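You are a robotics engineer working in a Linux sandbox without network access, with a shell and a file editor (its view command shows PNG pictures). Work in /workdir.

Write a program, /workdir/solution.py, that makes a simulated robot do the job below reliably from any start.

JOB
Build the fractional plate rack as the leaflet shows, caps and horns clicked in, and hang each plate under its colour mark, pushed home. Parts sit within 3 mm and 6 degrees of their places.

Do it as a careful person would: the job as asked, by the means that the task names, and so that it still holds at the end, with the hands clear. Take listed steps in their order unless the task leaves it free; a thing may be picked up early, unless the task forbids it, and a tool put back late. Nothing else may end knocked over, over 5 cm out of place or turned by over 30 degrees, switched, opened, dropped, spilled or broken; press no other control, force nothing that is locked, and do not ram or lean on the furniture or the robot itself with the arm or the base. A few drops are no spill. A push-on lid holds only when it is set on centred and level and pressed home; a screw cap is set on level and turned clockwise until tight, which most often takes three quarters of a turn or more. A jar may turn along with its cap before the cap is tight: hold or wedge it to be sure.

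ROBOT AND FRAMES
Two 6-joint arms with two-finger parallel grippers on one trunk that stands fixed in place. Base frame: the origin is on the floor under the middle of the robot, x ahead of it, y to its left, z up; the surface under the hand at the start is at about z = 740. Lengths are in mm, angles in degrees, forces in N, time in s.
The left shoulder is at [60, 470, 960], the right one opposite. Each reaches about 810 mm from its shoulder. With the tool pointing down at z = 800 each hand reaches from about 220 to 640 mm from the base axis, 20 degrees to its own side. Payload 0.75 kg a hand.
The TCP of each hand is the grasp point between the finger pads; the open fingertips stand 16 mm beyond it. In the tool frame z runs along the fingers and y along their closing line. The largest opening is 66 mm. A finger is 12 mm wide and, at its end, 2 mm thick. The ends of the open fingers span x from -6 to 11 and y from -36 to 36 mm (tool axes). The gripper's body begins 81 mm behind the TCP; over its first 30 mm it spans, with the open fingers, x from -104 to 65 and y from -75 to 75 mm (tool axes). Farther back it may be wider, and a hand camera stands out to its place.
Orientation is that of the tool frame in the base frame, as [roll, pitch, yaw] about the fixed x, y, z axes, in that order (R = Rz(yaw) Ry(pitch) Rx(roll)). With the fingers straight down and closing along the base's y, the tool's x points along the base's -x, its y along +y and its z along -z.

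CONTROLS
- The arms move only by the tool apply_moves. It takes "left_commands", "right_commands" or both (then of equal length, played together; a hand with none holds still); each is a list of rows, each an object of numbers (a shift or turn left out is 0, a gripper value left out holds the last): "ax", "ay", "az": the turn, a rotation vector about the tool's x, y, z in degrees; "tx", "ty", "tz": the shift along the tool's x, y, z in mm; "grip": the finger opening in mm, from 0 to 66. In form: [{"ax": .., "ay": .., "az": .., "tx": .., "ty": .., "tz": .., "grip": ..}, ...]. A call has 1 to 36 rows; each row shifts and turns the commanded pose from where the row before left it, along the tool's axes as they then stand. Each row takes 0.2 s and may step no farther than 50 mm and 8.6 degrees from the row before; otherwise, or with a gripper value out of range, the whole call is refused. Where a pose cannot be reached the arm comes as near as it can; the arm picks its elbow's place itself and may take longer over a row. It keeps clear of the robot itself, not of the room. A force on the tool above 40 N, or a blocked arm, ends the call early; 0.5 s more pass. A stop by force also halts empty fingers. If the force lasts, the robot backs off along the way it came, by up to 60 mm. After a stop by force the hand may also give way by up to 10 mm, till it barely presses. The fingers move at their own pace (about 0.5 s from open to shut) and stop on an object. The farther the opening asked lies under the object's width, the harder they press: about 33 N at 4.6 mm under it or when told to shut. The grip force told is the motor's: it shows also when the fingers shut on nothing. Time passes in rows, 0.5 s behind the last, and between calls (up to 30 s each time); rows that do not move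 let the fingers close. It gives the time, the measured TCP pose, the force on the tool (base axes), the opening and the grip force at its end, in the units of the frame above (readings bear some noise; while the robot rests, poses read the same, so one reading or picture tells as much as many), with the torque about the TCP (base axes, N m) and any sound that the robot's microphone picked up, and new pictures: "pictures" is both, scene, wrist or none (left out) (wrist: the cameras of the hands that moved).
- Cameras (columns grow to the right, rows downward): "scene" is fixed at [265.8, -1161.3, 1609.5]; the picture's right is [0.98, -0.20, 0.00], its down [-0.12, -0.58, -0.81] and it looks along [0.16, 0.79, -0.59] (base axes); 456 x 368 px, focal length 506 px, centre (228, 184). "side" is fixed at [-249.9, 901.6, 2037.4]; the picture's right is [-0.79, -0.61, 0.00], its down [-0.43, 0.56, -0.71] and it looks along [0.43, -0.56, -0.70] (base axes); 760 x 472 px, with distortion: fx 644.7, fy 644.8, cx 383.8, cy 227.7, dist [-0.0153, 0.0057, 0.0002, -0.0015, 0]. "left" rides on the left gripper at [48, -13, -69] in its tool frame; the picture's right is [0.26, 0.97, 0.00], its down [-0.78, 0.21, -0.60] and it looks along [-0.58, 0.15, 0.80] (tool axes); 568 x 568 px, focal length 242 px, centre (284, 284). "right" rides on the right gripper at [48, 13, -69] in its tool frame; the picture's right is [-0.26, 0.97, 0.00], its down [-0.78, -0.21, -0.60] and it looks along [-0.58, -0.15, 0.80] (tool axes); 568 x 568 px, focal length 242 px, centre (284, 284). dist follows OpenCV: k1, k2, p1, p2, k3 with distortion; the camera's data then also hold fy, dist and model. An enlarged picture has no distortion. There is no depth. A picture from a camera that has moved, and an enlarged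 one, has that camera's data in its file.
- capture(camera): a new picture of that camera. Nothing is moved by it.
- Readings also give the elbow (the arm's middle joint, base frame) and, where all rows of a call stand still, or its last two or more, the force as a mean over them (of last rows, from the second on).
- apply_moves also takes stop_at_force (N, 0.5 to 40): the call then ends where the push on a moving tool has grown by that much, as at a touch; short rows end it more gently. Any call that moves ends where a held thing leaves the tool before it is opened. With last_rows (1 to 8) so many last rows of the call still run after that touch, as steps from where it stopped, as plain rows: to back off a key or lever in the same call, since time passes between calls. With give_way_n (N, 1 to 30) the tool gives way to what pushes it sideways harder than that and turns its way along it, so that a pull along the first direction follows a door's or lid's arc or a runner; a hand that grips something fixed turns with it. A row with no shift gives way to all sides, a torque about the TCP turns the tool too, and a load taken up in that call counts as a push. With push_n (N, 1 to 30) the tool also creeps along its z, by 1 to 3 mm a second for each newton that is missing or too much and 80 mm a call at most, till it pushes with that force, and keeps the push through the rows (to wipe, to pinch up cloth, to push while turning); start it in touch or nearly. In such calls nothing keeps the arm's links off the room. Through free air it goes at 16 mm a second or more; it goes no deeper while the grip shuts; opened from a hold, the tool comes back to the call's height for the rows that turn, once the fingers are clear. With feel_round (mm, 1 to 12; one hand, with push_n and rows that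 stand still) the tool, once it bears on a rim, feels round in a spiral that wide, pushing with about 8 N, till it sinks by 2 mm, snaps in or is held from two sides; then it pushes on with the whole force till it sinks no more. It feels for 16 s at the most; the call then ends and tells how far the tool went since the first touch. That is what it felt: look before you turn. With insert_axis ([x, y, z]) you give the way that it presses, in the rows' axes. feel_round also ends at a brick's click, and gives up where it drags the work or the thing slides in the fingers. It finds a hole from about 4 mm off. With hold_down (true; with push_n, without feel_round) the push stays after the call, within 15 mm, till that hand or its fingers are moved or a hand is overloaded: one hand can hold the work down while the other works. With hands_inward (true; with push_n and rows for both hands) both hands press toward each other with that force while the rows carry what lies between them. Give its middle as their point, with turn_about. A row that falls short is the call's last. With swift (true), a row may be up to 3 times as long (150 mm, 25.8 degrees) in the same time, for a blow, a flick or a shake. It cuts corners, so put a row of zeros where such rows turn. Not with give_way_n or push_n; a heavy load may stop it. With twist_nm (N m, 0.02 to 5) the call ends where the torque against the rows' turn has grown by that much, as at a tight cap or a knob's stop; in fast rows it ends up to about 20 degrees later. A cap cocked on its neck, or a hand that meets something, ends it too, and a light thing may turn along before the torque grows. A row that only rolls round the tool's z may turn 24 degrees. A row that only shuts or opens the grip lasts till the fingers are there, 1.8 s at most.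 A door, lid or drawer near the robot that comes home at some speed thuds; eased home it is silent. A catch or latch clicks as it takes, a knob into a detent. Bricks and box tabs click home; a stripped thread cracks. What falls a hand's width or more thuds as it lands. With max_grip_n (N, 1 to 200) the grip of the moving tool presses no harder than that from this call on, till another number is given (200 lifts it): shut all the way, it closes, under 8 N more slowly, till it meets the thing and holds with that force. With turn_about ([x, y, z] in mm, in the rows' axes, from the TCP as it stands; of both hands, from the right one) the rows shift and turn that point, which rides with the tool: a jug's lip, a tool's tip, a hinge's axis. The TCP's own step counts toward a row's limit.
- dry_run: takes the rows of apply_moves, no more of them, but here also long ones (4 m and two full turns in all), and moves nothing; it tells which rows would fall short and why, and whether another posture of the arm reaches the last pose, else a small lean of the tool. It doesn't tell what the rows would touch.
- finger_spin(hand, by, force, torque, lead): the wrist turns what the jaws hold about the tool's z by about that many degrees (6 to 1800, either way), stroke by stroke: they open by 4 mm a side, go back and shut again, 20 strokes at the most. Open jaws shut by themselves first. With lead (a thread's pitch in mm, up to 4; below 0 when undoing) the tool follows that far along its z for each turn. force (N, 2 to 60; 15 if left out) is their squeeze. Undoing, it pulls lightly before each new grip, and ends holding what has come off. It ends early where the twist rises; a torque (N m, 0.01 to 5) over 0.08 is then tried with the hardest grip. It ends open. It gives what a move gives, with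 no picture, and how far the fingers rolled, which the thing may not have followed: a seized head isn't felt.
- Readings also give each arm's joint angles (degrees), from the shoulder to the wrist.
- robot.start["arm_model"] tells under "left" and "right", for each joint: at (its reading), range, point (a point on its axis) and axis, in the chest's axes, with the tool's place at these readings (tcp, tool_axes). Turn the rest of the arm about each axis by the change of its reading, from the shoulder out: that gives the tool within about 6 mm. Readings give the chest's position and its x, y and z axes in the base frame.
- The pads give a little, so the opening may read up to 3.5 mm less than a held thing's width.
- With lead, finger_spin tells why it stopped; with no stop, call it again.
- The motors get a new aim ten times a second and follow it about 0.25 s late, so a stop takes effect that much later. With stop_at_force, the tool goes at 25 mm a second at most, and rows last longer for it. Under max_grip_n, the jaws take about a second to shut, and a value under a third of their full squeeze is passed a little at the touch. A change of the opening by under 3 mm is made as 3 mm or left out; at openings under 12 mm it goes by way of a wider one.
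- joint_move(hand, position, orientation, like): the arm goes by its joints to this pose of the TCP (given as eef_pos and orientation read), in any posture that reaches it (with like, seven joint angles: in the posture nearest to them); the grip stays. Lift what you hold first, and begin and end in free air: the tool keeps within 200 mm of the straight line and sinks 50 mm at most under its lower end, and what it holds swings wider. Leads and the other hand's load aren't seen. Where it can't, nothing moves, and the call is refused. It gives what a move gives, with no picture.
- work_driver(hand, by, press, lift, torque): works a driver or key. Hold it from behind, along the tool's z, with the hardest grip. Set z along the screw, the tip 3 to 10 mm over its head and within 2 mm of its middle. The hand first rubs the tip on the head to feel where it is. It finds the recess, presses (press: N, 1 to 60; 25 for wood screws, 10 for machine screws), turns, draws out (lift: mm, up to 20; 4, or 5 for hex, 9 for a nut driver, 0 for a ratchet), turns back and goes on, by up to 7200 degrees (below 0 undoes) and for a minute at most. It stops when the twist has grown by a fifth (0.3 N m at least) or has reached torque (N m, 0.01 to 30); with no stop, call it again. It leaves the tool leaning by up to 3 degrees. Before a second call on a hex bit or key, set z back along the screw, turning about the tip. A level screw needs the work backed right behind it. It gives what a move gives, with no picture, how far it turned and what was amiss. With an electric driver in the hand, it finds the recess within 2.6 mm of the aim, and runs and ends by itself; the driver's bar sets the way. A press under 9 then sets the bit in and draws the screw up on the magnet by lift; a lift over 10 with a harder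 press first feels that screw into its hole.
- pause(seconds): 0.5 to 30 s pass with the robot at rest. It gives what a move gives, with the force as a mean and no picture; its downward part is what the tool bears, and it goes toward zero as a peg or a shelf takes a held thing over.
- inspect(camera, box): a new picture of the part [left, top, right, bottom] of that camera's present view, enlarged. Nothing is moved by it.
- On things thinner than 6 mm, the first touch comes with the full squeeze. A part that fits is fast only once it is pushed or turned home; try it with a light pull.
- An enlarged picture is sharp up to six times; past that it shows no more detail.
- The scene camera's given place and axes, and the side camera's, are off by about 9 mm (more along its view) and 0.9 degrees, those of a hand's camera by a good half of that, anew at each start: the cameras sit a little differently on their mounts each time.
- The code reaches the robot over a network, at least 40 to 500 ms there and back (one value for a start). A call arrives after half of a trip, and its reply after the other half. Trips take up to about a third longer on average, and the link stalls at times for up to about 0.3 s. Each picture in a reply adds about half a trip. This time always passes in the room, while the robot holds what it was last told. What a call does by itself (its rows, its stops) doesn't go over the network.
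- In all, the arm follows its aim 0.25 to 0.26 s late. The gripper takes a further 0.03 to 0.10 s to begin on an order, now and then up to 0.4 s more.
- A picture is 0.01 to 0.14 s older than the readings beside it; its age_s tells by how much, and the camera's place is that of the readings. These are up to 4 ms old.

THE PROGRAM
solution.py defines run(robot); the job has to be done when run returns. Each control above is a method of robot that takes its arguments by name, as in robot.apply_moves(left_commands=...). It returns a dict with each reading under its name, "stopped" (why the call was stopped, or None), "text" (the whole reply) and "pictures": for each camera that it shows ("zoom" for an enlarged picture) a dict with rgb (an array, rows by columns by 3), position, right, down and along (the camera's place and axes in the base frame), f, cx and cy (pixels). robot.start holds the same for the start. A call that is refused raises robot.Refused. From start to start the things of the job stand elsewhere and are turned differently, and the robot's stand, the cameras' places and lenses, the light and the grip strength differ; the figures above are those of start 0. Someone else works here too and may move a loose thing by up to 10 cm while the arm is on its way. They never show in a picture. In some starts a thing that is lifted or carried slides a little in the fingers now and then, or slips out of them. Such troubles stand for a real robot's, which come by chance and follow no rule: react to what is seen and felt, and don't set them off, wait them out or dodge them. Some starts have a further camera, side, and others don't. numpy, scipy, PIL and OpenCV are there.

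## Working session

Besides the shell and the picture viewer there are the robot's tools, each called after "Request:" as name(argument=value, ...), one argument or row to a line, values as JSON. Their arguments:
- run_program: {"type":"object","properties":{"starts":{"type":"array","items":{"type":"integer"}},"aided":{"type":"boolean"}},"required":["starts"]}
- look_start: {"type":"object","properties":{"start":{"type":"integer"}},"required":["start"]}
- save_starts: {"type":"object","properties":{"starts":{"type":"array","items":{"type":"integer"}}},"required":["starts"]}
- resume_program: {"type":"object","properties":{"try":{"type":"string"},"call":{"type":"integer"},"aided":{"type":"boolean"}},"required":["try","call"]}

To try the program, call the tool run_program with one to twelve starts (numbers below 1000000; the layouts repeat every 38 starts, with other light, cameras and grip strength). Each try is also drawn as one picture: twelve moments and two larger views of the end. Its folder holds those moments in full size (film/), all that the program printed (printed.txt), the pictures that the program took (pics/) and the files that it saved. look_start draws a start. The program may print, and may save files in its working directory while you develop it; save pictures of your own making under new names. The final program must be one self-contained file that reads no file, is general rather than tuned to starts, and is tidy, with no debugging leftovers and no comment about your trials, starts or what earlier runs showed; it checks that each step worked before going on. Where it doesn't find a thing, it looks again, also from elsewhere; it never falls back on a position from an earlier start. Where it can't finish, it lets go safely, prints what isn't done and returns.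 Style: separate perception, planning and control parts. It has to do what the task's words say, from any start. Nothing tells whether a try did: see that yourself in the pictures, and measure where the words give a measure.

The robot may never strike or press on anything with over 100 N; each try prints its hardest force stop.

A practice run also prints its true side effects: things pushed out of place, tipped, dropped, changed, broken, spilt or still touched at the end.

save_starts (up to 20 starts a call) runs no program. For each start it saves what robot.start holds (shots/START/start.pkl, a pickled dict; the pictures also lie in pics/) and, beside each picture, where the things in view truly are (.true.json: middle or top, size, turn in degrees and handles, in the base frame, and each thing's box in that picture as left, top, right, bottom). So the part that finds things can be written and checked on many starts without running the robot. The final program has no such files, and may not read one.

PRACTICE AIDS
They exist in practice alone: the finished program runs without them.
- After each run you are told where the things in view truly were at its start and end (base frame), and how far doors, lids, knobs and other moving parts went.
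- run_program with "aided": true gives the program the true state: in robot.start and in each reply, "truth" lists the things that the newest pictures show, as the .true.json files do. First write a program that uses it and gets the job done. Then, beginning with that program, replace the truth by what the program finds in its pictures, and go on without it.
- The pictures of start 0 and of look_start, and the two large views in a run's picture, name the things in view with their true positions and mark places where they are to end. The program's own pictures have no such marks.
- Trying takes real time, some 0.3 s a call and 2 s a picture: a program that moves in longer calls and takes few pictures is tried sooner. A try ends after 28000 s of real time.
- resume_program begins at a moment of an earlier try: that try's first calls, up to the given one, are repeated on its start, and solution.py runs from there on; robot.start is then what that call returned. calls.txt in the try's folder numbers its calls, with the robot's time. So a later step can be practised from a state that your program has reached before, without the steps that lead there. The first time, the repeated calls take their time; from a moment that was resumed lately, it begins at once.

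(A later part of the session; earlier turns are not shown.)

```bash
cd /workdir && cat parts/40_arm.py parts/50_control.py
```

```text
# ======================================================================================
# The arms' model: kinematics, the errors of the readings, and the joints' play
# ======================================================================================

SHOULDERS = {'left': np.array([60.0, 470.0, 960.0]), 'right': np.array([60.0, -470.0, 960.0])}
UPPER_ARM, FOREARM, WRIST_TO_TCP, ELBOW_OFFSET = 305.94, 300.0, 200.0, np.arctan2(60, 300)
FLANGE = rot([0, -np.pi / 2, 0]) @ np.diag([-1.0, 1.0, -1.0])


def elbow_of(side, q):
    return SHOULDERS[side] + UPPER_ARM * rot(EZ * q[0]) @ rot(EY * (q[1] + ELBOW_OFFSET)) @ EZ


def forward(side, q):
    """The tool's pose for six joint angles."""
    forearm = rot(EZ * q[0]) @ rot(EY * (q[1] + q[2] - np.pi / 2))
    axes = forearm @ rot(EX * q[3]) @ rot(EY * q[4]) @ rot(EX * q[5]) @ FLANGE
    return pose(elbow_of(side, q) + FOREARM * forearm[:, 0] + WRIST_TO_TCP * axes[:, 2], axes)


def backward(side, tool):
    """The joint angles for a pose of the tool, with the elbow up; None if it is out of reach."""
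    wrist = tool[:3, 3] - WRIST_TO_TCP * tool[:3, 2] - SHOULDERS[side]
    cosine = (wrist @ wrist - UPPER_ARM ** 2 - FOREARM ** 2) / (2 * UPPER_ARM * FOREARM)
    if abs(cosine) > 1:
        return None
    waist, bend = np.arctan2(wrist[1], wrist[0]), np.arccos(cosine)
    rise = (np.arctan2(np.hypot(*wrist[:2]), wrist[2])
            - np.arctan2(FOREARM * np.sin(bend), UPPER_ARM + FOREARM * cosine))
    hand = (rot(EZ * waist) @ rot(EY * (rise + bend - np.pi / 2))).T @ tool[:3, :3] @ FLANGE.T
    return np.array([waist, rise - ELBOW_OFFSET, bend + ELBOW_OFFSET, np.arctan2(hand[1, 0], -hand[2, 0]),
                     np.arccos(np.clip(hand[0, 0], -1, 1)), np.arctan2(hand[0, 1], hand[0, 2])])


class Calibration:
    """Where the tool truly is for given joint readings, as learnt from what its camera sees."""

    JOINTS, STAND, TOOL, PASSING = (slice(k, k + 6) for k in (0, 6, 12, 18))
    PASSING_SIGMA = sigmas(0.6, 0.15)

    def __init__(self, side):
        self.side = side
        self.errors = Belief(np.zeros(24), np.r_[np.array([1.2, 1.2, 1.2, 3, 3, 3]) * DEG, sigmas(7, 0.6),
                                                 sigmas(1.5, 0.3), self.PASSING_SIGMA])

    def _frames(self, errors):
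        return (motion(errors[self.STAND], SHOULDERS[self.side]),
                motion(errors[self.TOOL] + errors[self.PASSING], np.zeros(3)))

    def tool(self, q, errors=None):
        errors = self.errors.mean if errors is None else errors
        stand, tip = self._frames(errors)
        return stand @ forward(self.side, q + errors[self.JOINTS]) @ tip

    def joints(self, tool):
        stand, tip = self._frames(self.errors.mean)
        q = backward(self.side, inverse(stand) @ tool @ inverse(tip))
        return None if q is None else q - self.errors.mean[self.JOINTS]

    def _slopes(self, q, eye):
        return pose_slopes(lambda errors: self.tool(q, errors) @ eye, self.errors.mean)

    def doubt(self, q, eye):
        """The covariance of the camera's pose."""
        slopes = self._slopes(q, eye)
        return slopes @ self.errors.covariance @ slopes.T

    def learn(self, q, eye, camera, covariance):
        """Takes in the camera's pose and covariance from a fit that had `doubt` as its prior."""
        slopes, before = self._slopes(q, eye), self.doubt(q, eye)
        gain = self.errors.covariance @ slopes.T @ np.linalg.inv(before)
        for _ in range(3):
            self.errors.mean = self.errors.mean + gain @ difference(camera, self.tool(q) @ eye)
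        self.errors.covariance = self.errors.covariance - gain @ (before - covariance) @ gain.T

    def distrust(self):
        self.errors.covariance[self.PASSING, self.PASSING] += np.diag(sigmas(2.5, 0.7) ** 2)

    def travelled(self, turn):
        self.errors.fade(self.PASSING, np.exp(-turn / (25 * DEG)), self.PASSING_SIGMA)


class Drive:
    """Turns wanted joint angles into rows.

    A joint comes to rest at its command plus its sag, less its play in the direction of its last
    move.  Sag, play and any error in the commanded pose as kept here are learnt from the readings.
    """

    SAG, PLAY, AIM = (slice(k, k + 6) for k in (0, 6, 12))
    SAG_SIGMA, JITTER, LEAST_MOVE = np.full(6, 0.35 * DEG), 0.1 * DEG, 0.04 * DEG
    LONGEST_ROW, WIDEST_ROW = 48.0, 8.3 * DEG

    def __init__(self, side, q):
        self.side, self.aim, self.lead = side, forward(side, q), np.zeros(6)
        self.state = Belief(np.r_[np.zeros(6), np.array([0.28, 0.55, 0.5, 0.25, 0.25, 0.5]) * DEG, np.zeros(6)],
                            np.r_[self.SAG_SIGMA, np.full(6, 0.08 * DEG), np.zeros(6)])
        self.lose_aim(q)

    def _command(self, q):
        return forward(self.side, q + self.lead * self.state.mean[self.PLAY] - self.state.mean[self.SAG])

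    def rows(self, path):
        """The rows that take the joints along a path that begins where they are."""
        rows = []
        for before, q in zip(path, path[1:]):
            self.lead = np.clip(self.lead + 2 * (q - before) / self.LEAST_MOVE, -1, 1)
            self.state.fade(self.SAG, np.exp(-0.01 - abs(q - before)[1:5].sum() / (120 * DEG)), self.SAG_SIGMA)
            start, way = self.aim, difference(self._command(q), self.aim)
            count = int(max(np.linalg.norm(way[:3]) / self.LONGEST_ROW, np.linalg.norm(way[3:]) / self.WIDEST_ROW)) + 1
            for k in range(1, count + 1):
                step = inverse(self.aim) @ moved(start, way * k / count)
                rows.append(dict(zip(('tx', 'ty', 'tz', 'ax', 'ay', 'az'),
                                     np.r_[step[:3, 3], rotvec(step) / DEG].tolist())))
                self.aim = self.aim @ step
        return rows

    def learn(self, q):
        """Takes in where the joints came to rest with nothing in their way."""
        commanded = backward(self.side, self.aim)
        if commanded is None:
            return
        mean, shoulder = self.state.mean, SHOULDERS[self.side]
        aim_slopes = np.linalg.solve(pose_slopes(lambda joints: forward(self.side, joints), commanded),
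                                     pose_slopes(lambda twist: motion(twist, shoulder) @ self.aim, np.zeros(6)))
        gap = commanded + mean[self.SAG] - q
        driven = abs(self.lead) == 1
        self.lead = np.where(driven, self.lead, np.clip(gap / mean[self.PLAY], -1, 1))
        self.state.observe(np.c_[np.eye(6), -np.diag(self.lead), aim_slopes], self.lead * mean[self.PLAY] - gap,
                           np.diag(np.where(driven, self.JITTER, 4 * self.JITTER) ** 2))
        self.aim = motion(self.state.mean[self.AIM], shoulder) @ self.aim
        self.state.mean[self.AIM] = 0

    def lose_aim(self, q):
        """After the robot has changed the commanded pose by itself, guesses it from the readings."""
        self.aim = self._command(q)
        self.state.fade(self.AIM, 0.0, sigmas(4, 0.4))

    def change_load(self):
        self.state.covariance[self.SAG, self.SAG] += np.diag(self.SAG_SIGMA ** 2)


# ======================================================================================
# Control: moving one arm and its fingers
# ======================================================================================

class Trouble(Exception):
    """A step has not gone as planned."""


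class Arm:
    """One arm.  Poses given to it and by it are true poses of the tool in the base frame."""

    ROW_SHIFT, ROW_TURN, MOST_ROWS = 38.0, 7 * DEG, 36

    def __init__(self, robot, side):
        self.robot, self.side = robot, side
        self._read(robot.start)
        self.mount = inverse(forward(side, self.q)) @ given_camera(robot.start['pictures'][side])
        self.eye = self.mount
        self.calibration, self.drive = Calibration(side), Drive(side, self.q)
        self.held, self.hold = None, None

    def _read(self, reply):
        axes = Rotation.from_euler('xyz', reply[f'{self.side}_orientation'], degrees=True).as_matrix()
        self.q = backward(self.side, pose(reply[f'{self.side}_eef_pos'], axes))
        self.opening, self.force = reply[f'{self.side}_grip_width'], np.array(reply[f'{self.side}_wrist_force'])
        self.reply = reply

    def _call(self, rows, **options):
        before = self.q
        self._read(self.robot.apply_moves(**{f'{self.side}_commands': rows}, **options))
        self.calibration.travelled(abs(self.q - before).sum())
        if self.held:
            self.held.pose = self.tool @ self.hold
        if self.reply['stopped']:
            self.drive.lose_aim(self.q)
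        return not self.reply['stopped']

    @property
    def tool(self):
        return self.calibration.tool(self.q)

    @property
    def hand(self):
        return Body('hand', hand_solids(max(self.opening, 0.0)), self.tool)

    def recalibrate(self, camera, covariance):
        self.calibration.learn(self.q, self.eye, camera, covariance)
        if self.held:
            self.held.pose = self.tool @ self.hold

    def straight(self, *goals):
        """The joint path along straight lines through the goals."""
        path, start = [], self.tool
        for goal in goals:
            way = difference(goal, start)
            count = int(np.linalg.norm(way[:3]) / 10 + np.linalg.norm(way[3:]) / (4 * DEG)) + 1
            path += [self.calibration.joints(moved(start, way * k / count)) for k in range(1, count + 1)]
            start = goal
        if any(q is None for q in path) or abs(np.diff([self.q, *path], axis=0)).max() > 40 * DEG:
            raise Trouble(f'the {self.side} arm cannot follow the line')
        return path

    def _timed(self, corners, pace):
        """A joint path cut into rows, eased in and out."""
        dense = np.vstack([self.q, *(np.linspace(a, b, int(abs(b - a).max() / (5 * DEG)) + 2)[1:]
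                                     for a, b in zip([self.q, *corners], corners))])
        tools = [forward(self.side, q) for q in dense]
        steps = np.array([difference(b, a) for a, b in zip(tools, tools[1:])])
        length = np.r_[0, np.cumsum(1e-6 + np.maximum.reduce([
            np.linalg.norm(steps[:, :3], axis=1) / self.ROW_SHIFT, np.linalg.norm(steps[:, 3:], axis=1) / self.ROW_TURN,
            abs(np.diff(dense, axis=0)).max(1) / (1.5 * self.ROW_TURN)]))] / pace
        speed = np.ones(int(length[-1] + 2.5))
        speed[0], speed[-2:] = 0.5, (0.5, 0.2)
        times = np.r_[0, np.cumsum(speed)] * length[-1] / speed.sum()
        return np.array([np.interp(times, length, angles) for angles in dense.T]).T

    def follow(self, path, pace=1.0, grip=None, touching=False):
        """Goes along a joint path; `touching` says that the hand or its load may end on something."""
        rows = self.drive.rows(self._timed(path, pace))
        if grip is not None:
            rows[0]['grip'] = grip
        for first in range(0, len(rows), self.MOST_ROWS):
            if not self._call(rows[first:first + self.MOST_ROWS]):
                raise Trouble(f'the {self.side} arm {self.reply["stopped"]}')
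        if not touching:
            self.drive.learn(self.q)

    def line(self, *goals, pace=0.5, grip=None, touching=False):
        self.follow(self.straight(*goals), pace, grip, touching)

    def miss(self, goal, points=(TIP,)):
        """The farthest that any of the points, given in the tool's frame, lies from its goal."""
        return np.linalg.norm(apply(goal, points) - apply(self.tool, points), axis=1).max()

    def settle(self, goal, tolerance=1.0, points=(TIP,), tries=5, grip=None):
        """Goes to a pose in free air and corrects for what the joints fall short."""
        for _ in range(tries):
            if grip is None and self.miss(goal, points) < tolerance:
                break
            self.line(goal, grip=grip)
            grip = None

    def grip(self, opening):
        self._call([{'grip': opening}])

    def push(self, direction, force):
        """Presses along a direction by the robot's own force control, and eases off; true if it clicked."""
        axis, clicked = [float(v) for v in self.tool[:3, :3].T @ direction], False
        for newtons, rows in ((force, 20), (1, 15)):
            self._call([{}] * rows, push_n=newtons, insert_axis=axis)
            clicked = clicked or 'click' in self.reply['text']
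        self.drive.lose_aim(self.q)
        return clicked

    def take(self, part):
        self.held, self.hold = part, inverse(self.tool) @ part.pose
        self.drive.change_load()

    def release(self, opening):
        self.held = None
        self.grip(opening)
        self.drive.change_load()
```

```bash
cd /workdir && cat parts/60_planning.py parts/70_handling.py
```

```text
# ======================================================================================
# Planning: grasps, presses, lookouts and routes that are within reach and touch nothing else
# ======================================================================================

Grasp = namedtuple('Grasp', 'tool width depth cost')
Place = namedtuple('Place', 'pose way_in')
Transfer = namedtuple('Transfer', 'cost arm grasp pick place')

APPROACH_PLAY, RELEASE_PLAY, STANDOFF = 18.0, 8.0, 40.0
ROUND = ('horn', *RINGS)


def pointing(tip, along, across):
    """The tool's pose with its fingertips at a point, given its z and roughly its y."""
    along = unit(along)
    across = unit(across - (across @ along) * along)
    axes = np.c_[np.cross(across, along), across, along]
    return pose(tip - axes @ TIP, axes)


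def backed(tool, distance):
    return shifted(tool, -distance * tool[:3, 2])


def leaning(*turns):
    """Straight down, turned by some degrees about each of some axes in turn."""
    along = -EZ
    for axis, degrees in turns:
        along = rot(axis * degrees * DEG) @ along
    return along


def grasps_of(kind):
    """The pinches that hold a part, as poses of the tool in the part's frame."""
    if kind == 'panel':
        return [Grasp(pointing([0, y, PANEL_HEIGHT - 20], leaning((EY, skew), (EX, lean)), s * EX), 12, 30,
                      (skew / 8) ** 2)
                for y in (-30, -15, 0, 15, 30) for lean in range(-50, 51, 10) for skew in (0, -5, -10) for s in SIDES]
    if kind == 'cap':
        return [Grasp(pointing([0, 0, z], leaning((np.cross(across, EZ), skew), (across, lean)), s * across), width, 12,
                      cost + (lean / 40) ** 2 + (skew / 8) ** 2)
                for across, z, width, cost in ((EX, -4, 30.2, 0), (EY, -1, 21, 3))
                for lean in range(-50, 51, 10) for skew in (-10, 0, 10) for s in SIDES]
    if kind == 'horn':
        return [Grasp(pointing([x, 0, 0] + 4 * leaning((EY, -lean)), leaning((EY, -lean)), s * EY), 2 * HORN_RADIUS, 32,
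                      ((70 - lean) / 30) ** 2) for x in (-8, 0) for lean in range(0, 71, 10) for s in SIDES]
    radius, thickness, _ = RINGS[kind]
    tip = BORE + 1.5 + 0.2 * (radius - BORE)
    return [Grasp(pointing(tip * EZ, leaning((EX, lean)), EX), thickness, radius - tip + 4, (lean / 50) ** 2)
            for lean in (-40, -20, 0, 20, 40)]


def turns_of(kind):
    """The turns that leave a part looking the same."""
    flips = [np.eye(3)] if kind in ('panel', 'horn') else [np.eye(3), rot(np.pi * EZ)]
    spins = range(0, 360, 10) if kind in ROUND else [0]
    return [pose(rotation=flip @ rot(spin * DEG * EX)) for flip in flips for spin in spins]


GRASPS = {kind: grasps_of(kind) for kind in SOLIDS}
TURNS = {kind: turns_of(kind) for kind in SOLIDS}
SKINS = {kind: np.vstack([solid.skin(10) for solid in solids]) for kind, solids in SOLIDS.items()}
FINGER_SKIN = np.vstack([finger_solids(FINGER, 0, False)[1].skin(5), finger_solids(CARRIAGE, 0, False)[1].skin(10)])
BODY_SKIN = np.vstack([solid.skin(12) for solid in HAND_BODY])
CAMERA_SKIN = block([-11, -11, -22], [11, 11, 1], GRIPPER_GREY).skin(8)


def most_alike(kind, goal, near):
    """Of the poses that look like the goal, the one that is turned least from another."""
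    goal = max((goal @ turn for turn in TURNS[kind]), key=lambda alike: np.trace(alike[:3, :3].T @ near[:3, :3]))
    return goal @ pose(rotation=rot(EX * rotvec(inverse(goal) @ near)[0])) if kind in ROUND else goal


def hand_cloud(arm, opening, load=None):
    """Points on the hand, and on a load given as (kind, hold), with the room that each should have."""
    finger = FINGER_SKIN + EY * opening / 2
    points = np.vstack([finger, finger * [1, -1, 1], BODY_SKIN, apply(arm.mount, CAMERA_SKIN)])
    margins = np.clip(2.5 + 0.1 * (TIP[2] - points[:, 2]), 0, 8)
    if load:
        skin = apply(load[1], SKINS[load[0]])
        points, margins = np.r_[points, skin], np.r_[margins, np.full(len(skin), 4.0)]
    return points, margins


class Obstacles:
    """The table and some bodies."""

    def __init__(self, bodies):
        self.solids = [(inverse(body.pose), solid) for body in bodies for solid in body.solids]
        corners = [apply(body.pose, solid.corners) for body in bodies for solid in body.solids]
        self.low, self.high = np.array([c.min(0) for c in corners]), np.array([c.max(0) for c in corners])

    def room(self, tool, cloud, scale=1.0):
        """The least share of its margin that any point of a cloud keeps; 1 if all keep all of it."""
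        points, margins = apply(tool, cloud[0]), scale * cloud[1]
        share = min(((points[:, 2] - TABLE_Z) / margins).min(), 1.0)
        low, high = points - margins[:, None], points + margins[:, None]
        for k in np.nonzero(((self.low < high.max(0)) & (self.high > low.min(0))).all(1))[0]:
            near = ((self.low[k] < high) & (self.high[k] > low)).all(1)
            if near.any():
                frame, solid = self.solids[k]
                share = min(share, (-solid.depth(apply(frame, points[near])) / margins[near]).min())
        return share

    def crowding(self, stations):
        """The cost of the tightest of some (tool, cloud) stations."""
        share = 1.0
        for tool, cloud in stations:
            share = min(share, self.room(tool, cloud))
            if share < 0.3:
                return np.inf
        return 12 * (1 - share) ** 2


def strain(arm, *tools):
    """The cost of the worst of some poses of the tool; infinite beyond reach or near a joint's limit."""
    worst = 0.0
    for tool in tools:
        q = arm.calibration.joints(tool) if tool[2, 2] < 0.2 else None
        if q is None:
            return np.inf
        wrist = tool[:3, 3] - WRIST_TO_TCP * tool[:3, 2] - SHOULDERS[arm.side]
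        waist, shoulder, elbow, roll, pitch, spin = q / DEG
        if not (abs(waist) < 100 and -90 < shoulder < 67 and 26 < elbow < 155 and abs(roll) < 140
                and 14 < pitch < 110 and abs(spin) < 160 and np.hypot(*wrist[:2]) > 170):
            return np.inf
        worst = max(worst, (max(65 - elbow, 0) / 20) ** 2 + (max(35 - pitch, 0) / 12) ** 2
                    + (roll / 90) ** 2 + (spin / 130) ** 4)
    return worst


def arm_spheres(arm, q):
    """Spheres that hold an arm and its load."""
    tool, elbow = forward(arm.side, q), elbow_of(arm.side, q)
    wrist = tool[:3, 3] - WRIST_TO_TCP * tool[:3, 2]
    spheres = [(*point, 45) for point in (*np.linspace(SHOULDERS[arm.side], elbow, 5), *np.linspace(elbow, wrist, 6))]
    spheres += [(*apply(tool, point), radius) for point, radius in (
        ((0, 0, -145), 50), ((-75, 0, -108), 40), ((50, 0, -80), 30), ((0, 0, -5), 42),
        *(((0, y, z), 38) for y in (-45, 0, 45) for z in (-55, -92)))]
    if arm.held:
        spheres += [(*point, 15) for point in apply(tool @ arm.hold, SKINS[arm.held.kind][::8])]
    return np.array(spheres)


def arms_gap(arm, postures, other, q):
    """The least distance between one arm in any of some postures and the other arm."""
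    mine, theirs = np.vstack([arm_spheres(arm, posture) for posture in postures]), arm_spheres(other, q)
    return (np.linalg.norm(mine[:, None, :3] - theirs[:, :3], axis=2) - mine[:, 3:] - theirs[:, 3]).min()


def cheapest(options, extra_cost, limit=np.inf):
    """The (cost, option) that is cheapest once a further cost, dearer to work out, is added."""
    best = (np.inf, None)
    for cost, option in sorted(options, key=lambda pair: pair[0]):
        if cost >= min(best[0], limit):
            break
        best = min(best, (cost + extra_cost(option), option), key=lambda pair: pair[0])
    return best


def sampled(corners, step=3 * DEG):
    return np.vstack([np.linspace(a, b, int(abs(b - a).max() / step) + 2) for a, b in zip(corners, corners[1:])])


class Planner:
    ARMS_GAP = 35.0

    def __init__(self, scene, arms):
        self.scene, self.arms = scene, arms

    def transfer(self, part, start, place):
        """The best arm and grasp to take a part from one Place to another; the cost is infinite if there is none."""
        rest = self.scene.bodies(part)
        others = Obstacles(rest)
        with_part = [Obstacles(rest + [part.at(end.pose)]) for end in (start, place)]

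        def options(arm, grasp, end):
            for turn in TURNS[part.kind]:
                tool = end.pose @ turn @ grasp.tool
                cost = strain(arm, tool, shifted(tool, -end.way_in), backed(tool, grasp.depth + STANDOFF))
                lever = apply(end.pose, part.solids[0].centre) - apply(tool, TIP)
                yield cost + (np.cross(lever, WEIGHTS[part.kind] * EZ) @ tool[:3, 1] / 70) ** 2, tool

        def crowding(arm, grasp, end, obstacles, play, tool):
            empty = hand_cloud(arm, min(grasp.width + play, 66))
            full = hand_cloud(arm, grasp.width)
            return (obstacles.crowding((backed(tool, back), empty) for back in (0, grasp.depth, grasp.depth + STANDOFF))
                    + others.crowding((shifted(tool, -share * end.way_in), full) for share in (0.5, 1)))

        ways = []
        for arm in self.arms.values():
            for grasp in GRASPS[part.kind]:
                ends = [list(options(arm, grasp, end)) for end in (start, place)]
                ways.append((grasp.cost + sum(min(cost for cost, _ in end) for end in ends), arm, grasp, ends))
        best = Transfer(np.inf, None, None, None, None)
        for bound, arm, grasp, ends in sorted(ways, key=lambda way: way[0]):
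            if bound >= best.cost:
                break
            cost, tools = grasp.cost, []
            for end, choices, obstacles, play in zip((start, place), ends, with_part, (APPROACH_PLAY, RELEASE_PLAY)):
                extra, tool = cheapest(choices, partial(crowding, arm, grasp, end, obstacles, play), best.cost - cost)
                cost, tools = cost + extra, tools + [tool]
                if cost >= best.cost:
                    break
            else:
                best = Transfer(cost, arm, grasp, *tools)
        return best

    def press(self, part, point, way_in, straightness):
        """The arm and the tool's pose to press on a point of a part with shut fingertips, or None."""
        direction, obstacles = unit(way_in), Obstacles(self.scene.bodies(part))
        options = []
        for lean, roll, spin in product(range(0, 81, 10), range(-60, 61, 15), range(0, 360, 45)):
            along = leaning((EY, -lean), (EX, roll))
            off_line = np.arccos(np.clip(along @ direction, -1, 1)) / DEG
            if off_line < 62:
                tool = pointing(point, along, rot(along * spin * DEG) @ np.cross(along, EX + 1e-3 * EZ))
                lead = (apply(tool, hand_cloud(self.arms['left'], 0)[0][:4]) - point) @ direction
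                tool = shifted(tool, -lead.max() * direction)
                options += [(strain(arm, tool, shifted(tool, -way_in)) + (off_line / straightness) ** 2, (arm, tool))
                            for arm in self.arms.values()]
        pressed = Obstacles([part])

        def crowding(option):
            arm, tool = option
            cloud = hand_cloud(arm, 0)
            return (obstacles.crowding((shifted(tool, -share * way_in), cloud) for share in (0.05, 0.5, 1))
                    + pressed.crowding([(shifted(tool, -3 * direction), cloud)]))

        return cheapest(options, crowding)[1]

    def lookout(self, arm, points, busy, postures, distances):
        """The joint angles from which an arm's camera sees some points past the busy arm in its postures."""
        middle, obstacles = points.mean(0), Obstacles(self.scene.bodies())
        cloud, sideways = hand_cloud(arm, 66), np.sign(SHOULDERS[arm.side][1])
        gaze = unit(arm.eye[:3, 2] + EZ)
        tools = []
        for far, turn, rise, roll in product(distances, (0, 20, 40, 60), (15, 30, 45), (-90, -45, 0, 45, 90)):
            away = rot(-sideways * turn * DEG * EZ) @ rot(rise * DEG * EY) @ -EX
            upright = pointing(np.zeros(3), -away, np.cross(-away, -EZ))[:3, :3]
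            axes = rot(roll * DEG * away) @ upright @ rot(np.cross(gaze, EZ))
            tools.append((0.5, pose(middle + far * away - axes @ arm.eye[:3, 3], axes)))

        def cost(tool):
            away = (tool @ arm.eye)[:3, 3] - middle
            far = np.linalg.norm(away)
            return (strain(arm, tool) + (max(far - distances[0], 0) / 110) ** 2 + (max(distances[0] - far, 0) / 40) ** 2
                    + (np.arccos(-away[0] / far) / (55 * DEG)) ** 4)

        def hindrance(tool):
            q, camera = arm.calibration.joints(tool), tool @ arm.eye
            local = apply(inverse(camera), points)
            if (abs(local[:, :2]) > local[:, 2:]).any() or arms_gap(busy, postures, arm, q) < self.ARMS_GAP + 15:
                return np.inf
            if min(arms_gap(busy, postures[:1], arm, way) for way in sampled([arm.q, q], 15 * DEG)) < self.ARMS_GAP:
                return np.inf
            hands = [Body('hand', hand_solids(66), tool), busy.hand.at(busy.calibration.tool(postures[-1]))]
            sight = points - camera[:3, 3]
            hidden = cast(hands, camera[:3, 3], unit(sight))[0] < np.linalg.norm(sight, axis=1)
            return 8 * hidden.mean() + (np.inf if obstacles.room(tool, cloud, 4) < 1 else 0)

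        tool = cheapest([(move + cost(tool), tool) for move, tool in [(0, arm.tool), *tools]], hindrance)[1]
        return None if tool is None else arm.calibration.joints(tool)

    def route(self, arm, goal, opening):
        """The corners of a free joint path to a posture: straight there, or by way of a raised arm."""
        obstacles = Obstacles(self.scene.bodies(arm.held))
        cloud = hand_cloud(arm, opening, arm.held and (arm.held.kind, arm.hold))
        ends = np.array([apply(arm.calibration.tool(q), TIP) for q in (arm.q, goal)])

        def room(corners):
            share = 1.0
            for tool in map(arm.calibration.tool, sampled(corners)):
                from_ends = np.linalg.norm(ends - apply(tool, TIP), axis=1).min()
                share = min(share, obstacles.room(tool, cloud, np.clip(0.3 + from_ends / 20, 0, 3.5)))
                if share < 0:
                    break
            return share

        best, raised = (0.0, None), -DEG * np.eye(6)[1]
        for first, last in sorted(product((0, 6, 14, 26), repeat=2), key=sum):
            corners = [arm.q, arm.q + first * raised, goal + last * raised, goal]
            best = max(best, (room(corners), corners), key=lambda pair: pair[0])
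            if best[0] == 1:
                break
        if best[0] < 0.4:
            raise Trouble(f'there is no free way for the {arm.side} arm')
        return best[1]


# ======================================================================================
# Handling: the two arms at work, guided by the cameras
# ======================================================================================

class Moved(Trouble):
    """A part is not where it was last seen."""


class Worker:
    """Picks parts up, lines them up, puts them down and presses them."""

    def __init__(self, robot):
        self.arms = {side: Arm(robot, side) for side in SHOULDERS}
        self.sight = Sight(robot, self.arms)
        self.scene = self.planner = None

    def other(self, arm):
        return next(other for other in self.arms.values() if other is not arm)

    @staticmethod
    def rest_posture(arm, y=450.0):
        return backward(arm.side, pointing([330, y * np.sign(SHOULDERS[arm.side][1]), 1010], leaning((EY, -10)), EY))

    def survey(self):
        """Finds the kit, first from one pair of lookouts and then from others."""
        for y in (260.0, 450.0, 160.0):
            for arm in self.arms.values():
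                arm.follow([self.rest_posture(arm, y)], grip=66)
                if arm.eye is arm.mount:
                    self.sight.find_eye(arm)
            views = self.sight.find_kit()
            if views:
                self.scene, self.planner = self.sight.scene, Planner(self.sight.scene, self.arms)
                return views
        raise Trouble('the kit is nowhere to be seen')

    def travel(self, arm, goal, grip=None, onward=()):
        """Goes to a posture by a free route; the other arm makes way for that and for the onward poses."""
        corners = self.planner.route(arm, goal, max(arm.opening, grip or 0))
        other = self.other(arm)
        postures = [*sampled(corners, 8 * DEG), *map(arm.calibration.joints, onward)]
        if arms_gap(arm, [q for q in postures if q is not None], other, other.q) < Planner.ARMS_GAP:
            other.follow(self.planner.route(other, self.rest_posture(other), other.opening)[1:])
        arm.follow(corners[1:], grip=grip)

    def travel_to(self, arm, tool, grip=None, onward=()):
        goal = arm.calibration.joints(tool)
        if goal is None:
            raise Trouble(f'the {arm.side} arm cannot reach there')
        self.travel(arm, goal, grip, onward)

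    def watch(self, arm, points, onward, distances=(240, 300, 360)):
        """Has the other hand's camera watch some points; gives its name, or None if it cannot."""
        other = self.other(arm)
        postures = [q for q in (arm.q, *map(arm.calibration.joints, onward)) if q is not None]
        goal = self.planner.lookout(other, points, arm, postures, distances)
        if goal is None:
            return None
        if abs(goal - other.q).max() > DEG:
            other.follow(self.planner.route(other, goal, 66)[1:], grip=66)
        return other.side

    def views_of(self, part, arm, watcher):
        """A part as the hand's own camera sees it, and enlarged as the watching one does."""
        views = [self.sight.look(arm.side)]
        if watcher:
            size = 2 * part.solids[0].radius + 90
            views.append(self.sight.look(watcher, cube(apply(part.pose, part.solids[0].centre), size)))
        return views

    def pick_up(self, part, plan):
        """Takes a part, looking at it afresh from two distances before the fingers go round it."""
        arm, grasp, relative = plan.arm, plan.grasp, inverse(part.pose) @ plan.pick
        part.firm = False
        self.travel_to(arm, backed(plan.pick, grasp.depth + STANDOFF), min(grasp.width + APPROACH_PLAY, 66),
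                       [plan.pick])
        for shift, turn in ((4, 5), (1.5, 2)):
            prior = spread([shift, shift, 1], [1, 2, turn / 3 if part.kind == 'panel' else turn])
            if not self.sight.measure(part, [self.sight.look(arm.side)], prior):
                raise Moved(f'the {part.kind} is no longer where it was')
            arm.settle(backed(part.pose @ relative, grasp.depth + 2), 1.5)
        arm.line(part.pose @ relative)
        arm.settle(part.pose @ relative, 1.2, tries=2)
        arm.grip(0)
        if not grasp.width - 4.5 < arm.opening < grasp.width + 2.5:
            raise Moved(f'the fingers did not close on the {part.kind}')
        arm.take(part)
        arm.line(shifted(arm.tool, part.way_out))

    def measure_load(self, arm, watcher):
        """Finds how the part lies in the hand."""
        part = arm.held
        views = self.views_of(part, arm, watcher)
        for scale in (1, 3):
            if self.sight.measure(part, views, scale ** 2 * spread([2.5, 1.5, 2.5], [2.5, 5, 2], arm.tool[:3, :3]),
                                  apply(arm.tool, TIP)):
                arm.hold = inverse(arm.tool) @ part.pose
                return
        raise Trouble(f'the {part.kind} is not to be seen in the hand')

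    @staticmethod
    def tool_for(arm, goal):
        """The pose of the tool that puts its load at a goal."""
        return most_alike(arm.held.kind, goal, arm.held.pose) @ inverse(arm.hold)

    def line_up(self, arm, watcher, goal, points, tolerance):
        """Brings some points of the load to where they lie in a goal pose, by sight."""
        for _ in range(3):
            self.measure_load(arm, watcher)
            tool, in_hand = self.tool_for(arm, goal), apply(arm.hold, points)
            miss = arm.miss(tool, in_hand)
            arm.settle(tool, tolerance, in_hand)
            if miss < 8:
                return

    def carry(self, arm, plan, place):
        """Carries the load to where its way in begins; gives the camera that watches there."""
        self.travel_to(arm, shifted(plan.place, -place.way_in), onward=[plan.place])
        part = arm.held
        points = apply(shifted(place.pose, -place.way_in / 2), SKINS[part.kind][::len(SKINS[part.kind]) // 25])
        return self.watch(arm, points, [plan.place], (330, 390) if part.kind == 'panel' else (240, 300, 360))

    def let_go(self, arm, grasp):
        arm.release(min(grasp.width + RELEASE_PLAY, 66))
        arm.line(backed(arm.tool, grasp.depth + STANDOFF))

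    def press(self, part, point, way_in, force=None):
        """Pushes a part with shut fingertips: with a force if one is given, else a little past the point."""
        plan = self.planner.press(part, point, way_in, 25 if force else 45)
        if plan is None:
            raise Trouble(f'neither hand can press the {part.kind}')
        arm, tool = plan
        start, direction = shifted(tool, -way_in), unit(way_in)
        self.travel_to(arm, shifted(start, -15 * direction), 0, [tool])
        self.sight.look(arm.side)
        arm.settle(start, 1.5)
        arm.line(shifted(tool, (2 if force else 7) * direction), touching=True)
        clicked = bool(force) and arm.push(direction, force)
        arm.line(shifted(start, -15 * direction))
        return arm, clicked
```

```bash
cd /workdir && cat parts/80_job.py dev/debug.py dev/build.py dev/g.py dev/plan.py dev/y0.py py
```

```text
# ======================================================================================
# The job: the leaflet's steps
# ======================================================================================

CLICK_FORCE = 28.0


class Step:
    """One part to be brought to its seat.  The subclasses say where that is and how the part goes in."""

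    kind = None

    def __init__(self, worker, name, rack):
        self.worker, self.name, self.rack, self.part = worker, name, rack, None

    @property
    def frame(self):
        return self.worker.scene.frame

    def direction(self, axis):
        return self.frame[:3, :3] @ axis

    def offset(self):
        """How far the part lies from its seat, along the kit's axes, and by how much it is turned."""
        seat = most_alike(self.kind, self.seat, self.part.pose)
        way = difference(self.part.pose, seat)
        return way[:3] @ self.frame[:3, :3], np.linalg.norm(way[3:])


class PanelStep(Step):
    """The panel slides down between the posts."""

    kind = 'panel'
    CORNERS = np.array([(0, s * PANEL_HALF, 0) for s in SIDES])

    @property
    def seat(self):
        return self.frame @ pose([0, 0, BASE_TOP])

    @property
    def place(self):
        return Place(self.seat, self.direction(-(POST_TOP - BASE_TOP + 16) * EZ))

    def insert(self, arm, watcher):
        """One corner goes in first and finds its post's web, which leaves all the play for the other."""
        end = np.sign(SHOULDERS[arm.side][1])

        def slanted(first, second, gap):
            tilt = rot(EX * end * (first - second) / (2 * PANEL_HALF))
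            return self.frame @ pose([0, end * (1 - gap), POST_TOP + (first + second) / 2], tilt)

        def go(*poses):
            arm.line(*(self.worker.tool_for(arm, goal) for goal in poses), pace=0.2, touching=True)

        self.worker.line_up(arm, watcher, slanted(14, 20, 4), self.CORNERS, 2.0)
        self.worker.line_up(arm, watcher, slanted(4, 19, 4), self.CORNERS, 0.9)
        go(slanted(-9, 6, 4), slanted(-9, 6, -1))
        go(slanted(-14, -6, -0.5), slanted(-25, -25, 0.5))
        self.worker.measure_load(arm, watcher)
        if apply(arm.held.pose, self.CORNERS)[:, 2].max() > TABLE_Z + POST_TOP - 15:
            raise Trouble('the panel has caught on a post')
        go(shifted(self.seat, -2 * EZ))

    def press(self):
        return self.worker.press(self.part, apply(self.seat, PANEL_HEIGHT * EZ), -(self.offset()[0][2] + 15) * EZ, 10)


class CapStep(Step):
    """A cap goes astride a post and clicks."""

    kind = 'cap'
    FEET = np.array([(s * 12.5, 0, CAP_TOP - CAP_HEIGHT) for s in SIDES])

    def __init__(self, worker, name, rack, y):
        super().__init__(worker, name, rack)
        self.y = y

    @property
    def seat(self):
        return self.frame @ pose([0, self.y, POST_TOP])

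    @property
    def place(self):
        return Place(self.seat, -28 * EZ)

    def insert(self, arm, watcher):
        self.worker.line_up(arm, watcher, shifted(self.seat, 15 * EZ), self.FEET, 0.6)
        arm.line(self.worker.tool_for(arm, shifted(self.seat, -EZ)), pace=0.15, touching=True)
        if self.offset()[0][2] > 6:
            raise Trouble('the cap has caught on the post')
        arm.push(-EZ, CLICK_FORCE)

    def press(self):
        return self.worker.press(self.part, apply(self.seat, CAP_TOP * EZ), -20 * EZ, CLICK_FORCE)


class HornStep(Step):
    """A horn's peg goes into a hole of the panel and clicks."""

    kind = 'horn'
    ENDS = np.array([(-HORN_LENGTH / 4, 0, 0), (HORN_LENGTH / 2 + PEG_LENGTH, 0, 0)])

    def __init__(self, worker, name, rack, mark):
        super().__init__(worker, name, rack)
        self.mark = mark

    @property
    def seat(self):
        return self.rack.hole(self.mark) @ pose([-HORN_LENGTH / 2, 0, 0])

    @property
    def place(self):
        return Place(self.seat, self.direction((PEG_LENGTH + 16) * EX))

    def insert(self, arm, watcher):
        inward = self.direction(EX)
        self.worker.line_up(arm, watcher, shifted(self.seat, -(PEG_LENGTH + 4) * inward), self.ENDS, 0.8)
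        arm.line(self.worker.tool_for(arm, shifted(self.seat, 2 * inward)), pace=0.15, touching=True)
        if self.offset()[0][0] < 4 - PEG_LENGTH:
            raise Trouble('the peg has missed its hole')
        arm.push(inward, CLICK_FORCE)

    def press(self):
        return self.worker.press(self.part, apply(self.seat, -HORN_LENGTH / 2 * EX), self.direction(22 * EX),
                                 CLICK_FORCE)


class RingStep(Step):
    """A bumper or a plate is hung on a horn, in front of what hangs there, and pushed home."""

    def __init__(self, worker, name, rack, kind, mark, stack):
        super().__init__(worker, name, rack)
        self.kind, self.mark, self.stack, self.thickness = kind, mark, stack, RINGS[kind][1]

    @property
    def seat(self):
        return self.rack.hole(self.mark) @ pose([-self.stack - self.thickness / 2, 0, HORN_RADIUS - BORE])

    @property
    def place(self):
        free = HORN_LENGTH - self.stack
        gap = min(18, free - self.thickness - 7)
        return Place(shifted(self.seat, self.direction([-gap, 0, BORE - HORN_RADIUS])),
                     self.direction((free - gap + 12) * EX))

    def insert(self, arm, watcher):
        place = self.place
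        self.worker.line_up(arm, watcher, shifted(place.pose, -place.way_in + self.direction(5 * EX)),
                            np.zeros((1, 3)), 1.2)
        arm.line(self.worker.tool_for(arm, place.pose), pace=0.25, touching=True)
        if np.linalg.norm(arm.held.position - place.pose[:3, 3]) > 5:
            raise Trouble(f'the {self.kind} has caught on the horn')
        arm.line(self.worker.tool_for(arm, shifted(place.pose, -2 * EZ)), pace=0.25, touching=True)

    def press(self):
        face = self.rack.hole(self.mark) @ pose([-self.stack - self.thickness, 0, 0])
        return self.worker.press(self.part, apply(face, 31 * EZ), self.direction((10 - self.offset()[0][0]) * EX))


class Rack:
    """The leaflet's steps in their order."""

    def __init__(self, worker):
        self.worker = worker
        self.steps = [PanelStep(worker, 'the panel', self)]
        self.steps += [CapStep(worker, f'the {side} cap', self, y) for side, y in (('left', POST_Y), ('right', -POST_Y))]
        self.steps += [HornStep(worker, f'the horn under the {mark} mark', self, mark) for mark in MARKS]
        self.steps += [RingStep(worker, f'the bumper under the {mark} mark', self, 'bumper', mark, 0) for mark in MARKS]
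        for mark, count in (('orange', 4), ('teal', 4), ('white', 2)):
            self.steps += [RingStep(worker, f'{mark} plate {k + 1}', self, mark, mark,
                                    RINGS['bumper'][1] + k * RINGS[mark][1]) for k in range(count)]

    def hole(self, mark):
        return self.steps[0].part.pose @ pose([PANEL_FACE, MARKS[mark], HOLE_HEIGHT])

    def prepare(self):
        worker = self.worker
        views = worker.survey()
        panel = worker.scene.parts[0]
        guesses = [panel.at(shifted(panel.pose, [x, 0, z])) for x, z in [(0, 0)] + [(x, -6) for x in range(-50, 70, 20)]]
        worker.scene.parts.remove(panel)
        fit = max((worker.sight.fit(guess, list(views.values()), spread([8, 10, 1], [0.3, 0.5, 4])) for guess in guesses),
                  key=lambda fit: fit.score)
        panel.pose = fit.pose
        worker.scene.parts.append(panel)
        for _ in range(2):
            worker.sight.search('cap', views)

    def do(self, step):
        worker = self.worker
        free = [part for part in worker.scene.parts if part.kind == step.kind and not part.used]
        plans = [(worker.planner.transfer(part, Place(part.pose, -part.way_out), step.place), part) for part in free]
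        plan, step.part = min(plans, key=lambda pair: pair[0].cost)
        if plan.arm is None:
            raise Trouble('no plan')
        part, arm = step.part, plan.arm
        part.used = True
        worker.pick_up(part, plan)
        watcher = worker.carry(arm, plan, step.place)
        step.insert(arm, watcher)
        worker.let_go(arm, plan.grasp)
        for _ in range(3):
            worker.sight.measure(part, worker.views_of(part, arm, watcher), spread(3, 3))
            shift, turn = step.offset()
            if np.linalg.norm(shift) < 1.5 and turn < 3 * DEG:
                break
            arm, _ = step.press()
            part.pose = most_alike(part.kind, step.seat, part.pose)
            watcher = worker.watch(arm, apply(part.pose, SKINS[part.kind][::10]), [])
        part.firm = True


def run(robot):
    rack = Rack(Worker(robot))
    rack.prepare()
    for step in rack.steps:
        rack.do(step)

# ---------------- development only ----------------
import pickle, base64, sys, io, time, traceback, types
np.set_printoptions(precision=1, suppress=True, linewidth=250)
class D: calls=0; n=0; t=0; worker=None; truth=[]; robot=None; stop=None; state=None; save=True
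def log(*a): print(f'[{D.calls} {D.t:.0f}s]',*a,flush=True)
def dd(x): return np.asarray(x)*[1,1,1,57.3,57.3,57.3]
class Spy:
    Refused=Exception
    def __init__(s,r): s.r=r;s.start=r.start
    def __getattr__(s,n):
        if n.startswith('__') or n=='r': raise AttributeError(n)
        f=getattr(s.r,n)
        def g(**k):
            rep=f(**k);D.calls+=1;D.t=rep.get('time_s',D.t)
            if rep.get('truth'): D.truth=rep['truth']
            if n=='apply_moves':
                extra=[l for l in rep['text'].split('\n') if not l.startswith(('left_','right_','chest','time_s','right joints','left joints','truth'))]
                if extra: log('   TEXT',' | '.join(extra)[:300])
            return rep
        return g
    def __getstate__(s): return {}
def kit(p):
    return inverse(D.worker.scene.frame)@p
def truth_of(part):
    if not D.truth or D.worker.scene is None: return ''
    y0=min((-120,-70,-20,30),key=lambda y:abs(y-D.worker.scene.frame[1,3]));c=apply(kit(part.pose),[0,0,50] if part.kind=='panel' else [0,0,-3.5] if part.kind=='cap' else [0,0,0])
    L=[t for t in D.truth if part.kind in t['name']]
    if not L: return ''
    t=min(L,key=lambda t:np.linalg.norm(np.array(t['centre'])-[490,y0,740]-c));return f"err {c-(np.array(t['centre'])-[490,y0,740])} yaw {t.get('yaw')} tilt {t.get('tilt')}"
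def shot(fit,name):
    if not D.save: return
    ims=[]
    for e in fit.edges():
        im=np.ascontiguousarray((255*(e.picture.rgb[:,:,::-1]/255.)**.75).astype(np.uint8))
        for p,k in zip(e.pixels,e.agreement()): cv2.circle(im,(int((p[0]-.5)*16),int((p[1]-.5)*16)),14,(0,255,0) if k>.4 else (0,0,255),-1,cv2.LINE_AA,4)
        if im.shape[0]==im.shape[1]: im=im[::-1,::-1]
        ims.append(cv2.resize(im,(im.shape[1]*568//im.shape[0],568)))
    cv2.imwrite(f'd{D.calls:03d}_{name}.jpg',np.hstack(ims))
def wrap(cls,name,after=None,before=None):
    f=getattr(cls,name)
    def g(s,*a,**k):
        b=before(s,*a,**k) if before else None
        r=f(s,*a,**k)
        if after: after(s,r,b,*a,**k)
        return r
    setattr(cls,name,g)
_fi=Fit.__init__
def _init(s,*a,**k): _fi(s,*a,**k);D.fit=s
Fit.__init__=_init
def a_bear(s,r,b,name,view):
    f=D.fit;log(f'   bear {name} q{f.quality:.2f}/{f.support:.0f} {dd(f.twist)}'+('' if r else ' BAD'))
    if not r: shot(f,'bear')
wrap(Sight,'_take_bearings',a_bear)
def a_meas(s,r,b,part,views,*a,**k):
    f=D.fit;P=kit(f.pose);log(f'   meas {part.kind} q{f.quality:.2f}/{f.support:.0f} d{dd(f.twist)} sd{np.sqrt(np.diag(f.covariance))[:3]} at {P[:3,3]} r{rotvec(P)/DEG}',truth_of(part),'' if r else 'BAD');shot(f,part.kind)
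    if D.save and not r: pickle.dump((part,views,a,k,s.scene),open(f'bad{D.calls:03d}.pkl','wb'))
wrap(Sight,'measure',a_meas)
wrap(Sight,'find_eye',lambda s,r,b,arm:log('eye',arm.side,round(D.fit.quality,2),dd(D.fit.twist)))
wrap(Sight,'find_kit',lambda s,r,b:log('kit',r and (s.scene.frame[:3,3],rotvec(s.scene.frame)/DEG)))
wrap(Sight,'search',lambda s,r,b,kind,*a,**k:log('search',kind,r and (kit(r.pose)[:3,3],rotvec(kit(r.pose))/DEG,truth_of(r))))
def a_follow(s,r,b,path,pace=1,grip=None,touching=False):
    e=difference(s.tool,s.calibration.tool(path[-1]));log(f'  {s.side[0]} {"touch" if touching else "move"} {np.linalg.norm(s.tool[:3,3]-b):.0f} err {dd(e)} dq{((s.q-path[-1])/DEG*100).round().astype(int)} F{s.force} g{s.opening}')
wrap(Arm,'follow',a_follow,lambda s,*a,**k:s.tool[:3,3])
wrap(Arm,'grip',lambda s,r,b,o:log(f'  {s.side[0]} grip {o} -> {s.opening} {s.reply[s.side+"_grasp_force"]}N'))
_call=Arm._call
def call(s,rows,**k):
    T=s.tool;r=_call(s,rows,**k)
    if 'push_n' in k: log(f'  {s.side[0]} push {k["push_n"]} moved {dd(difference(s.tool,T))} F{s.force} g{s.opening}')
    return r
Arm._call=call
def a_plan(s,t,b,part,*a):
    if t.arm: log(f' plan {part.kind} {t.cost:.1f} {t.arm.side} w{t.grasp.width}',*[f'q{(t.arm.calibration.joints(T)/DEG).round().astype(int)} z{T[:3,2]}' for T in(t.pick,t.place)])
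    else: log(' plan',part.kind,'none')
wrap(Planner,'transfer',a_plan)
wrap(Planner,'press',lambda s,r,b,*a:log(' press plan',r and (r[0].side,r[1][:3,2],r[1][:3,0])))
class Stop(BaseException): pass
def b_do(s,step):
    k=s.steps.index(step);log('=== STEP',k,step.name)
    pickle.dump((D.calls,k,s),open(f'state{k:02d}.pkl','wb'))
    if D.stop is not None and k>=D.stop: raise Stop
wrap(Rack,'do',None,b_do)
_wi=Worker.__init__
def wi(s,r): D.worker=s;_wi(s,r)
Worker.__init__=wi
_mod=types.ModuleType('core');_mod.__dict__.update({k:v for k,v in globals().items() if not k.startswith('__')});sys.modules['core']=_mod
for _k,_v in list(globals().items()):
    if isinstance(_v,type) and _v.__module__==globals().get('__name__'): _v.__module__='core'
_run=run
def run(robot):
    spy=Spy(robot);Spy.Refused=robot.Refused
    try:
        if D.state is None: return _run(spy)
        import zlib
        D.calls,k,rack=pickle.loads(zlib.decompress(base64.b64decode(D.state)));D.worker=w=rack.worker;w.sight.robot=spy
        for a in w.arms.values(): a.robot=spy
        resume(rack,k)
    except Stop: log('stopped for practice')
    except Exception: traceback.print_exc(file=sys.stdout)
    finally: log('cpu',round(time.process_time()))
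def resume(rack,k):
    for step in rack.steps[k:]: rack.do(step)
"""build.py final | dev [stop_step] [run_dir step]"""
import sys,glob,base64,zlib,pickle
src=''.join(open(f).read() for f in sorted(glob.glob('/workdir/parts/[0-9]*.py')))
open('/workdir/core.py','w').write(src)
if sys.argv[1]!='final':
    src+=open('/workdir/dev/debug.py').read()
    if len(sys.argv)>2: src+=f'D.stop={sys.argv[2]}\n'
    if len(sys.argv)>3:
        raw=open(f'/workdir/runs/{sys.argv[3]}/state{int(sys.argv[4]):02d}.pkl','rb').read()
        sys.path.insert(0,'/workdir');import core;core.Spy=type('Spy',(),{})
        print('resume at call',pickle.loads(raw)[0])
        src+=f'D.state={base64.b64encode(zlib.compress(raw))!r}\n'
open('/workdir/solution.py','w').write(src)
import sys,pickle;sys.path.insert(0,'/workdir');sys.path.insert(0,'/workdir/dev')
from core import *
from mont import mont
np.set_printoptions(precision=2,suppress=True,linewidth=200)
def tcp_of(s,h): return pose(s[h+'_eef_pos'],Rotation.from_euler('xyz',s[h+'_orientation'],degrees=True).as_matrix())
def nominal_eye(h):
    d=pickle.load(open('/workdir/shots/0/start.pkl','rb'));return inverse(tcp_of(d,h))@given_camera(d['pictures'][h])
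def bright(rgb,gam=.7): return np.ascontiguousarray((255*(rgb[:,:,::-1]/255.)**gam).astype(np.uint8))
def wire(im,pic,cam,bodies,col=(0,255,0)):
    for b in bodies:
        for s in b.solids:
            if isinstance(s,Hull):
                for a,d in zip(s.start,s.span):
                    P=apply(b.pose,[a,a+d])
                    if (apply(inverse(cam),P)[:,2]<20).any(): continue
                    p=(pic.project(cam,P)-.5)*16;cv2.line(im,tuple(p[0].astype(int).tolist()),tuple(p[1].astype(int).tolist()),col,1,cv2.LINE_AA,4)
            else:
                P=apply(b.pose,s.outline(apply(inverse(b.pose),cam[:3,3]),2)[0])
                for p in pic.project(cam,P[apply(inverse(cam),P)[:,2]>20]): cv2.circle(im,(int((p[0]-.5)*16),int((p[1]-.5)*16)),10,col,-1,cv2.LINE_AA,4)
    return im
def overlay(e,gam=.7):
    im=bright(e.picture.rgb,gam);a=e.agreement()
    for p,k in zip(e.pixels,a): cv2.circle(im,(int((p[0]-.5)*16),int((p[1]-.5)*16)),16,(0,255,0) if k>.4 else (0,0,255),-1,cv2.LINE_AA,4)
    return im
def loadpic(f):
    r=pickle.load(open(f,'rb'));d=list(r['pictures'].values())[0];return r,Picture(d),given_camera(d)
from g import *
from y0 import Y0
import time,json,glob
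class R: pass
def setup(s):
    r=R();r.start=pickle.load(open(f'/workdir/shots/{s}/start.pkl','rb'));arms={h:Arm(r,h) for h in SHOULDERS}
    sc=Scene(pose([490,Y0[s],740]));T={}
    for f in glob.glob(f'/workdir/shots/{s}/**/*.true.json',recursive=True):
        j=json.load(open(f))
        for t in (j if isinstance(j,list) else j.get('things',j)): T[(t['name'],tuple(round(x) for x in t['centre']))]=t
    for t in T.values():
        if 'cap' in t['name']: sc.parts.append(Part('cap',on_table(*t['centre'][:2],t['yaw']*DEG,11)))
        if 'panel' in t['name'] and t['tilt']==90: sc.parts[0].pose=on_table(*t['centre'][:2],(t['yaw']+90)*DEG,t['centre'][2]-790)
    return r,arms,sc,Planner(sc,arms)
def show(t):
    if t.arm is None: return 'NONE'
    return f'{t.cost:.1f} {t.arm.side[0]} w{t.grasp.width:.0f} '+' '.join(str((t.arm.calibration.joints(T)/DEG).round().astype(int)[2:]).replace(' ',',').replace(',,',',').replace(',,',',')+f'z{T[:3,2].round(1)}' for T in(t.pick,t.place))
if __name__=='__main__':
  for s in (0,3,2,10,1,33):
    r,arms,sc,pl=setup(s);F=sc.frame;print('start',s,Y0[s])
    def do(part,pose_,way,final=None):
        t0=time.time();t=pl.transfer(part,Place(part.pose,-part.way_out),Place(pose_,np.array(way,float)));print('  ',part.kind,show(t),round(time.time()-t0,1));part.pose=pose_ if final is None else final;part.used=True
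    P=sc.parts[0];do(P,F@pose([0,0,12]),[0,0,-115])
    if s in(1,33): continue
    for c,y in zip(sc.parts[-2:],(167,-167)): do(c,F@pose([0,y,112.5]),[0,0,-25])
    for c,y in zip(sc.parts[1:4],MARKS.values()): do(c,P.pose@pose([-32.1,y,57]),[25,0,0])
    st={k:0 for k in MARKS}
    for kind,m in [('bumper',m) for m in MARKS]+[(m,m) for m,n in zip(MARKS,(4,4,2)) for _ in range(n)]:
        c=next(p for p in sc.parts if p.kind==kind and not p.used);t=RINGS[kind][1];gap=min(18,HORN_LENGTH-st[m]-t-7)
        H=P.pose@pose([-6,MARKS[m],57]);do(c,H@pose([-st[m]-gap-t/2,0,0]),[HORN_LENGTH+10-st[m]-gap,0,0],H@pose([-st[m]-t/2,0,-2.7]));st[m]+=t
        if st[m]<15 or kind=='white':
            t0=time.time();o=pl.press(c,apply(H,[-st[m],0,31]),np.array([35.,0,0]),40);print('      press',o and (o[0].side,o[1][:3,2],o[1][:3,0]),round(time.time()-t0,1))
Y0=[-120,-120,-20,-70,-120,-20,-20,-20,-20,-120,30,-20,-20,-20,30,-20,-120,-20,-20,-70,-70,-20,-20,-70,-20,-120,-20,-70,30,-20,30,-120,-70,-120,-20,-20,-20,-120]
#!/bin/bash
cd /workdir; PYTHONPATH=$PYTHONPATH:/workdir/dev:/workdir OMP_NUM_THREADS=1 OPENBLAS_NUM_THREADS=1 exec python3 "$@"
```

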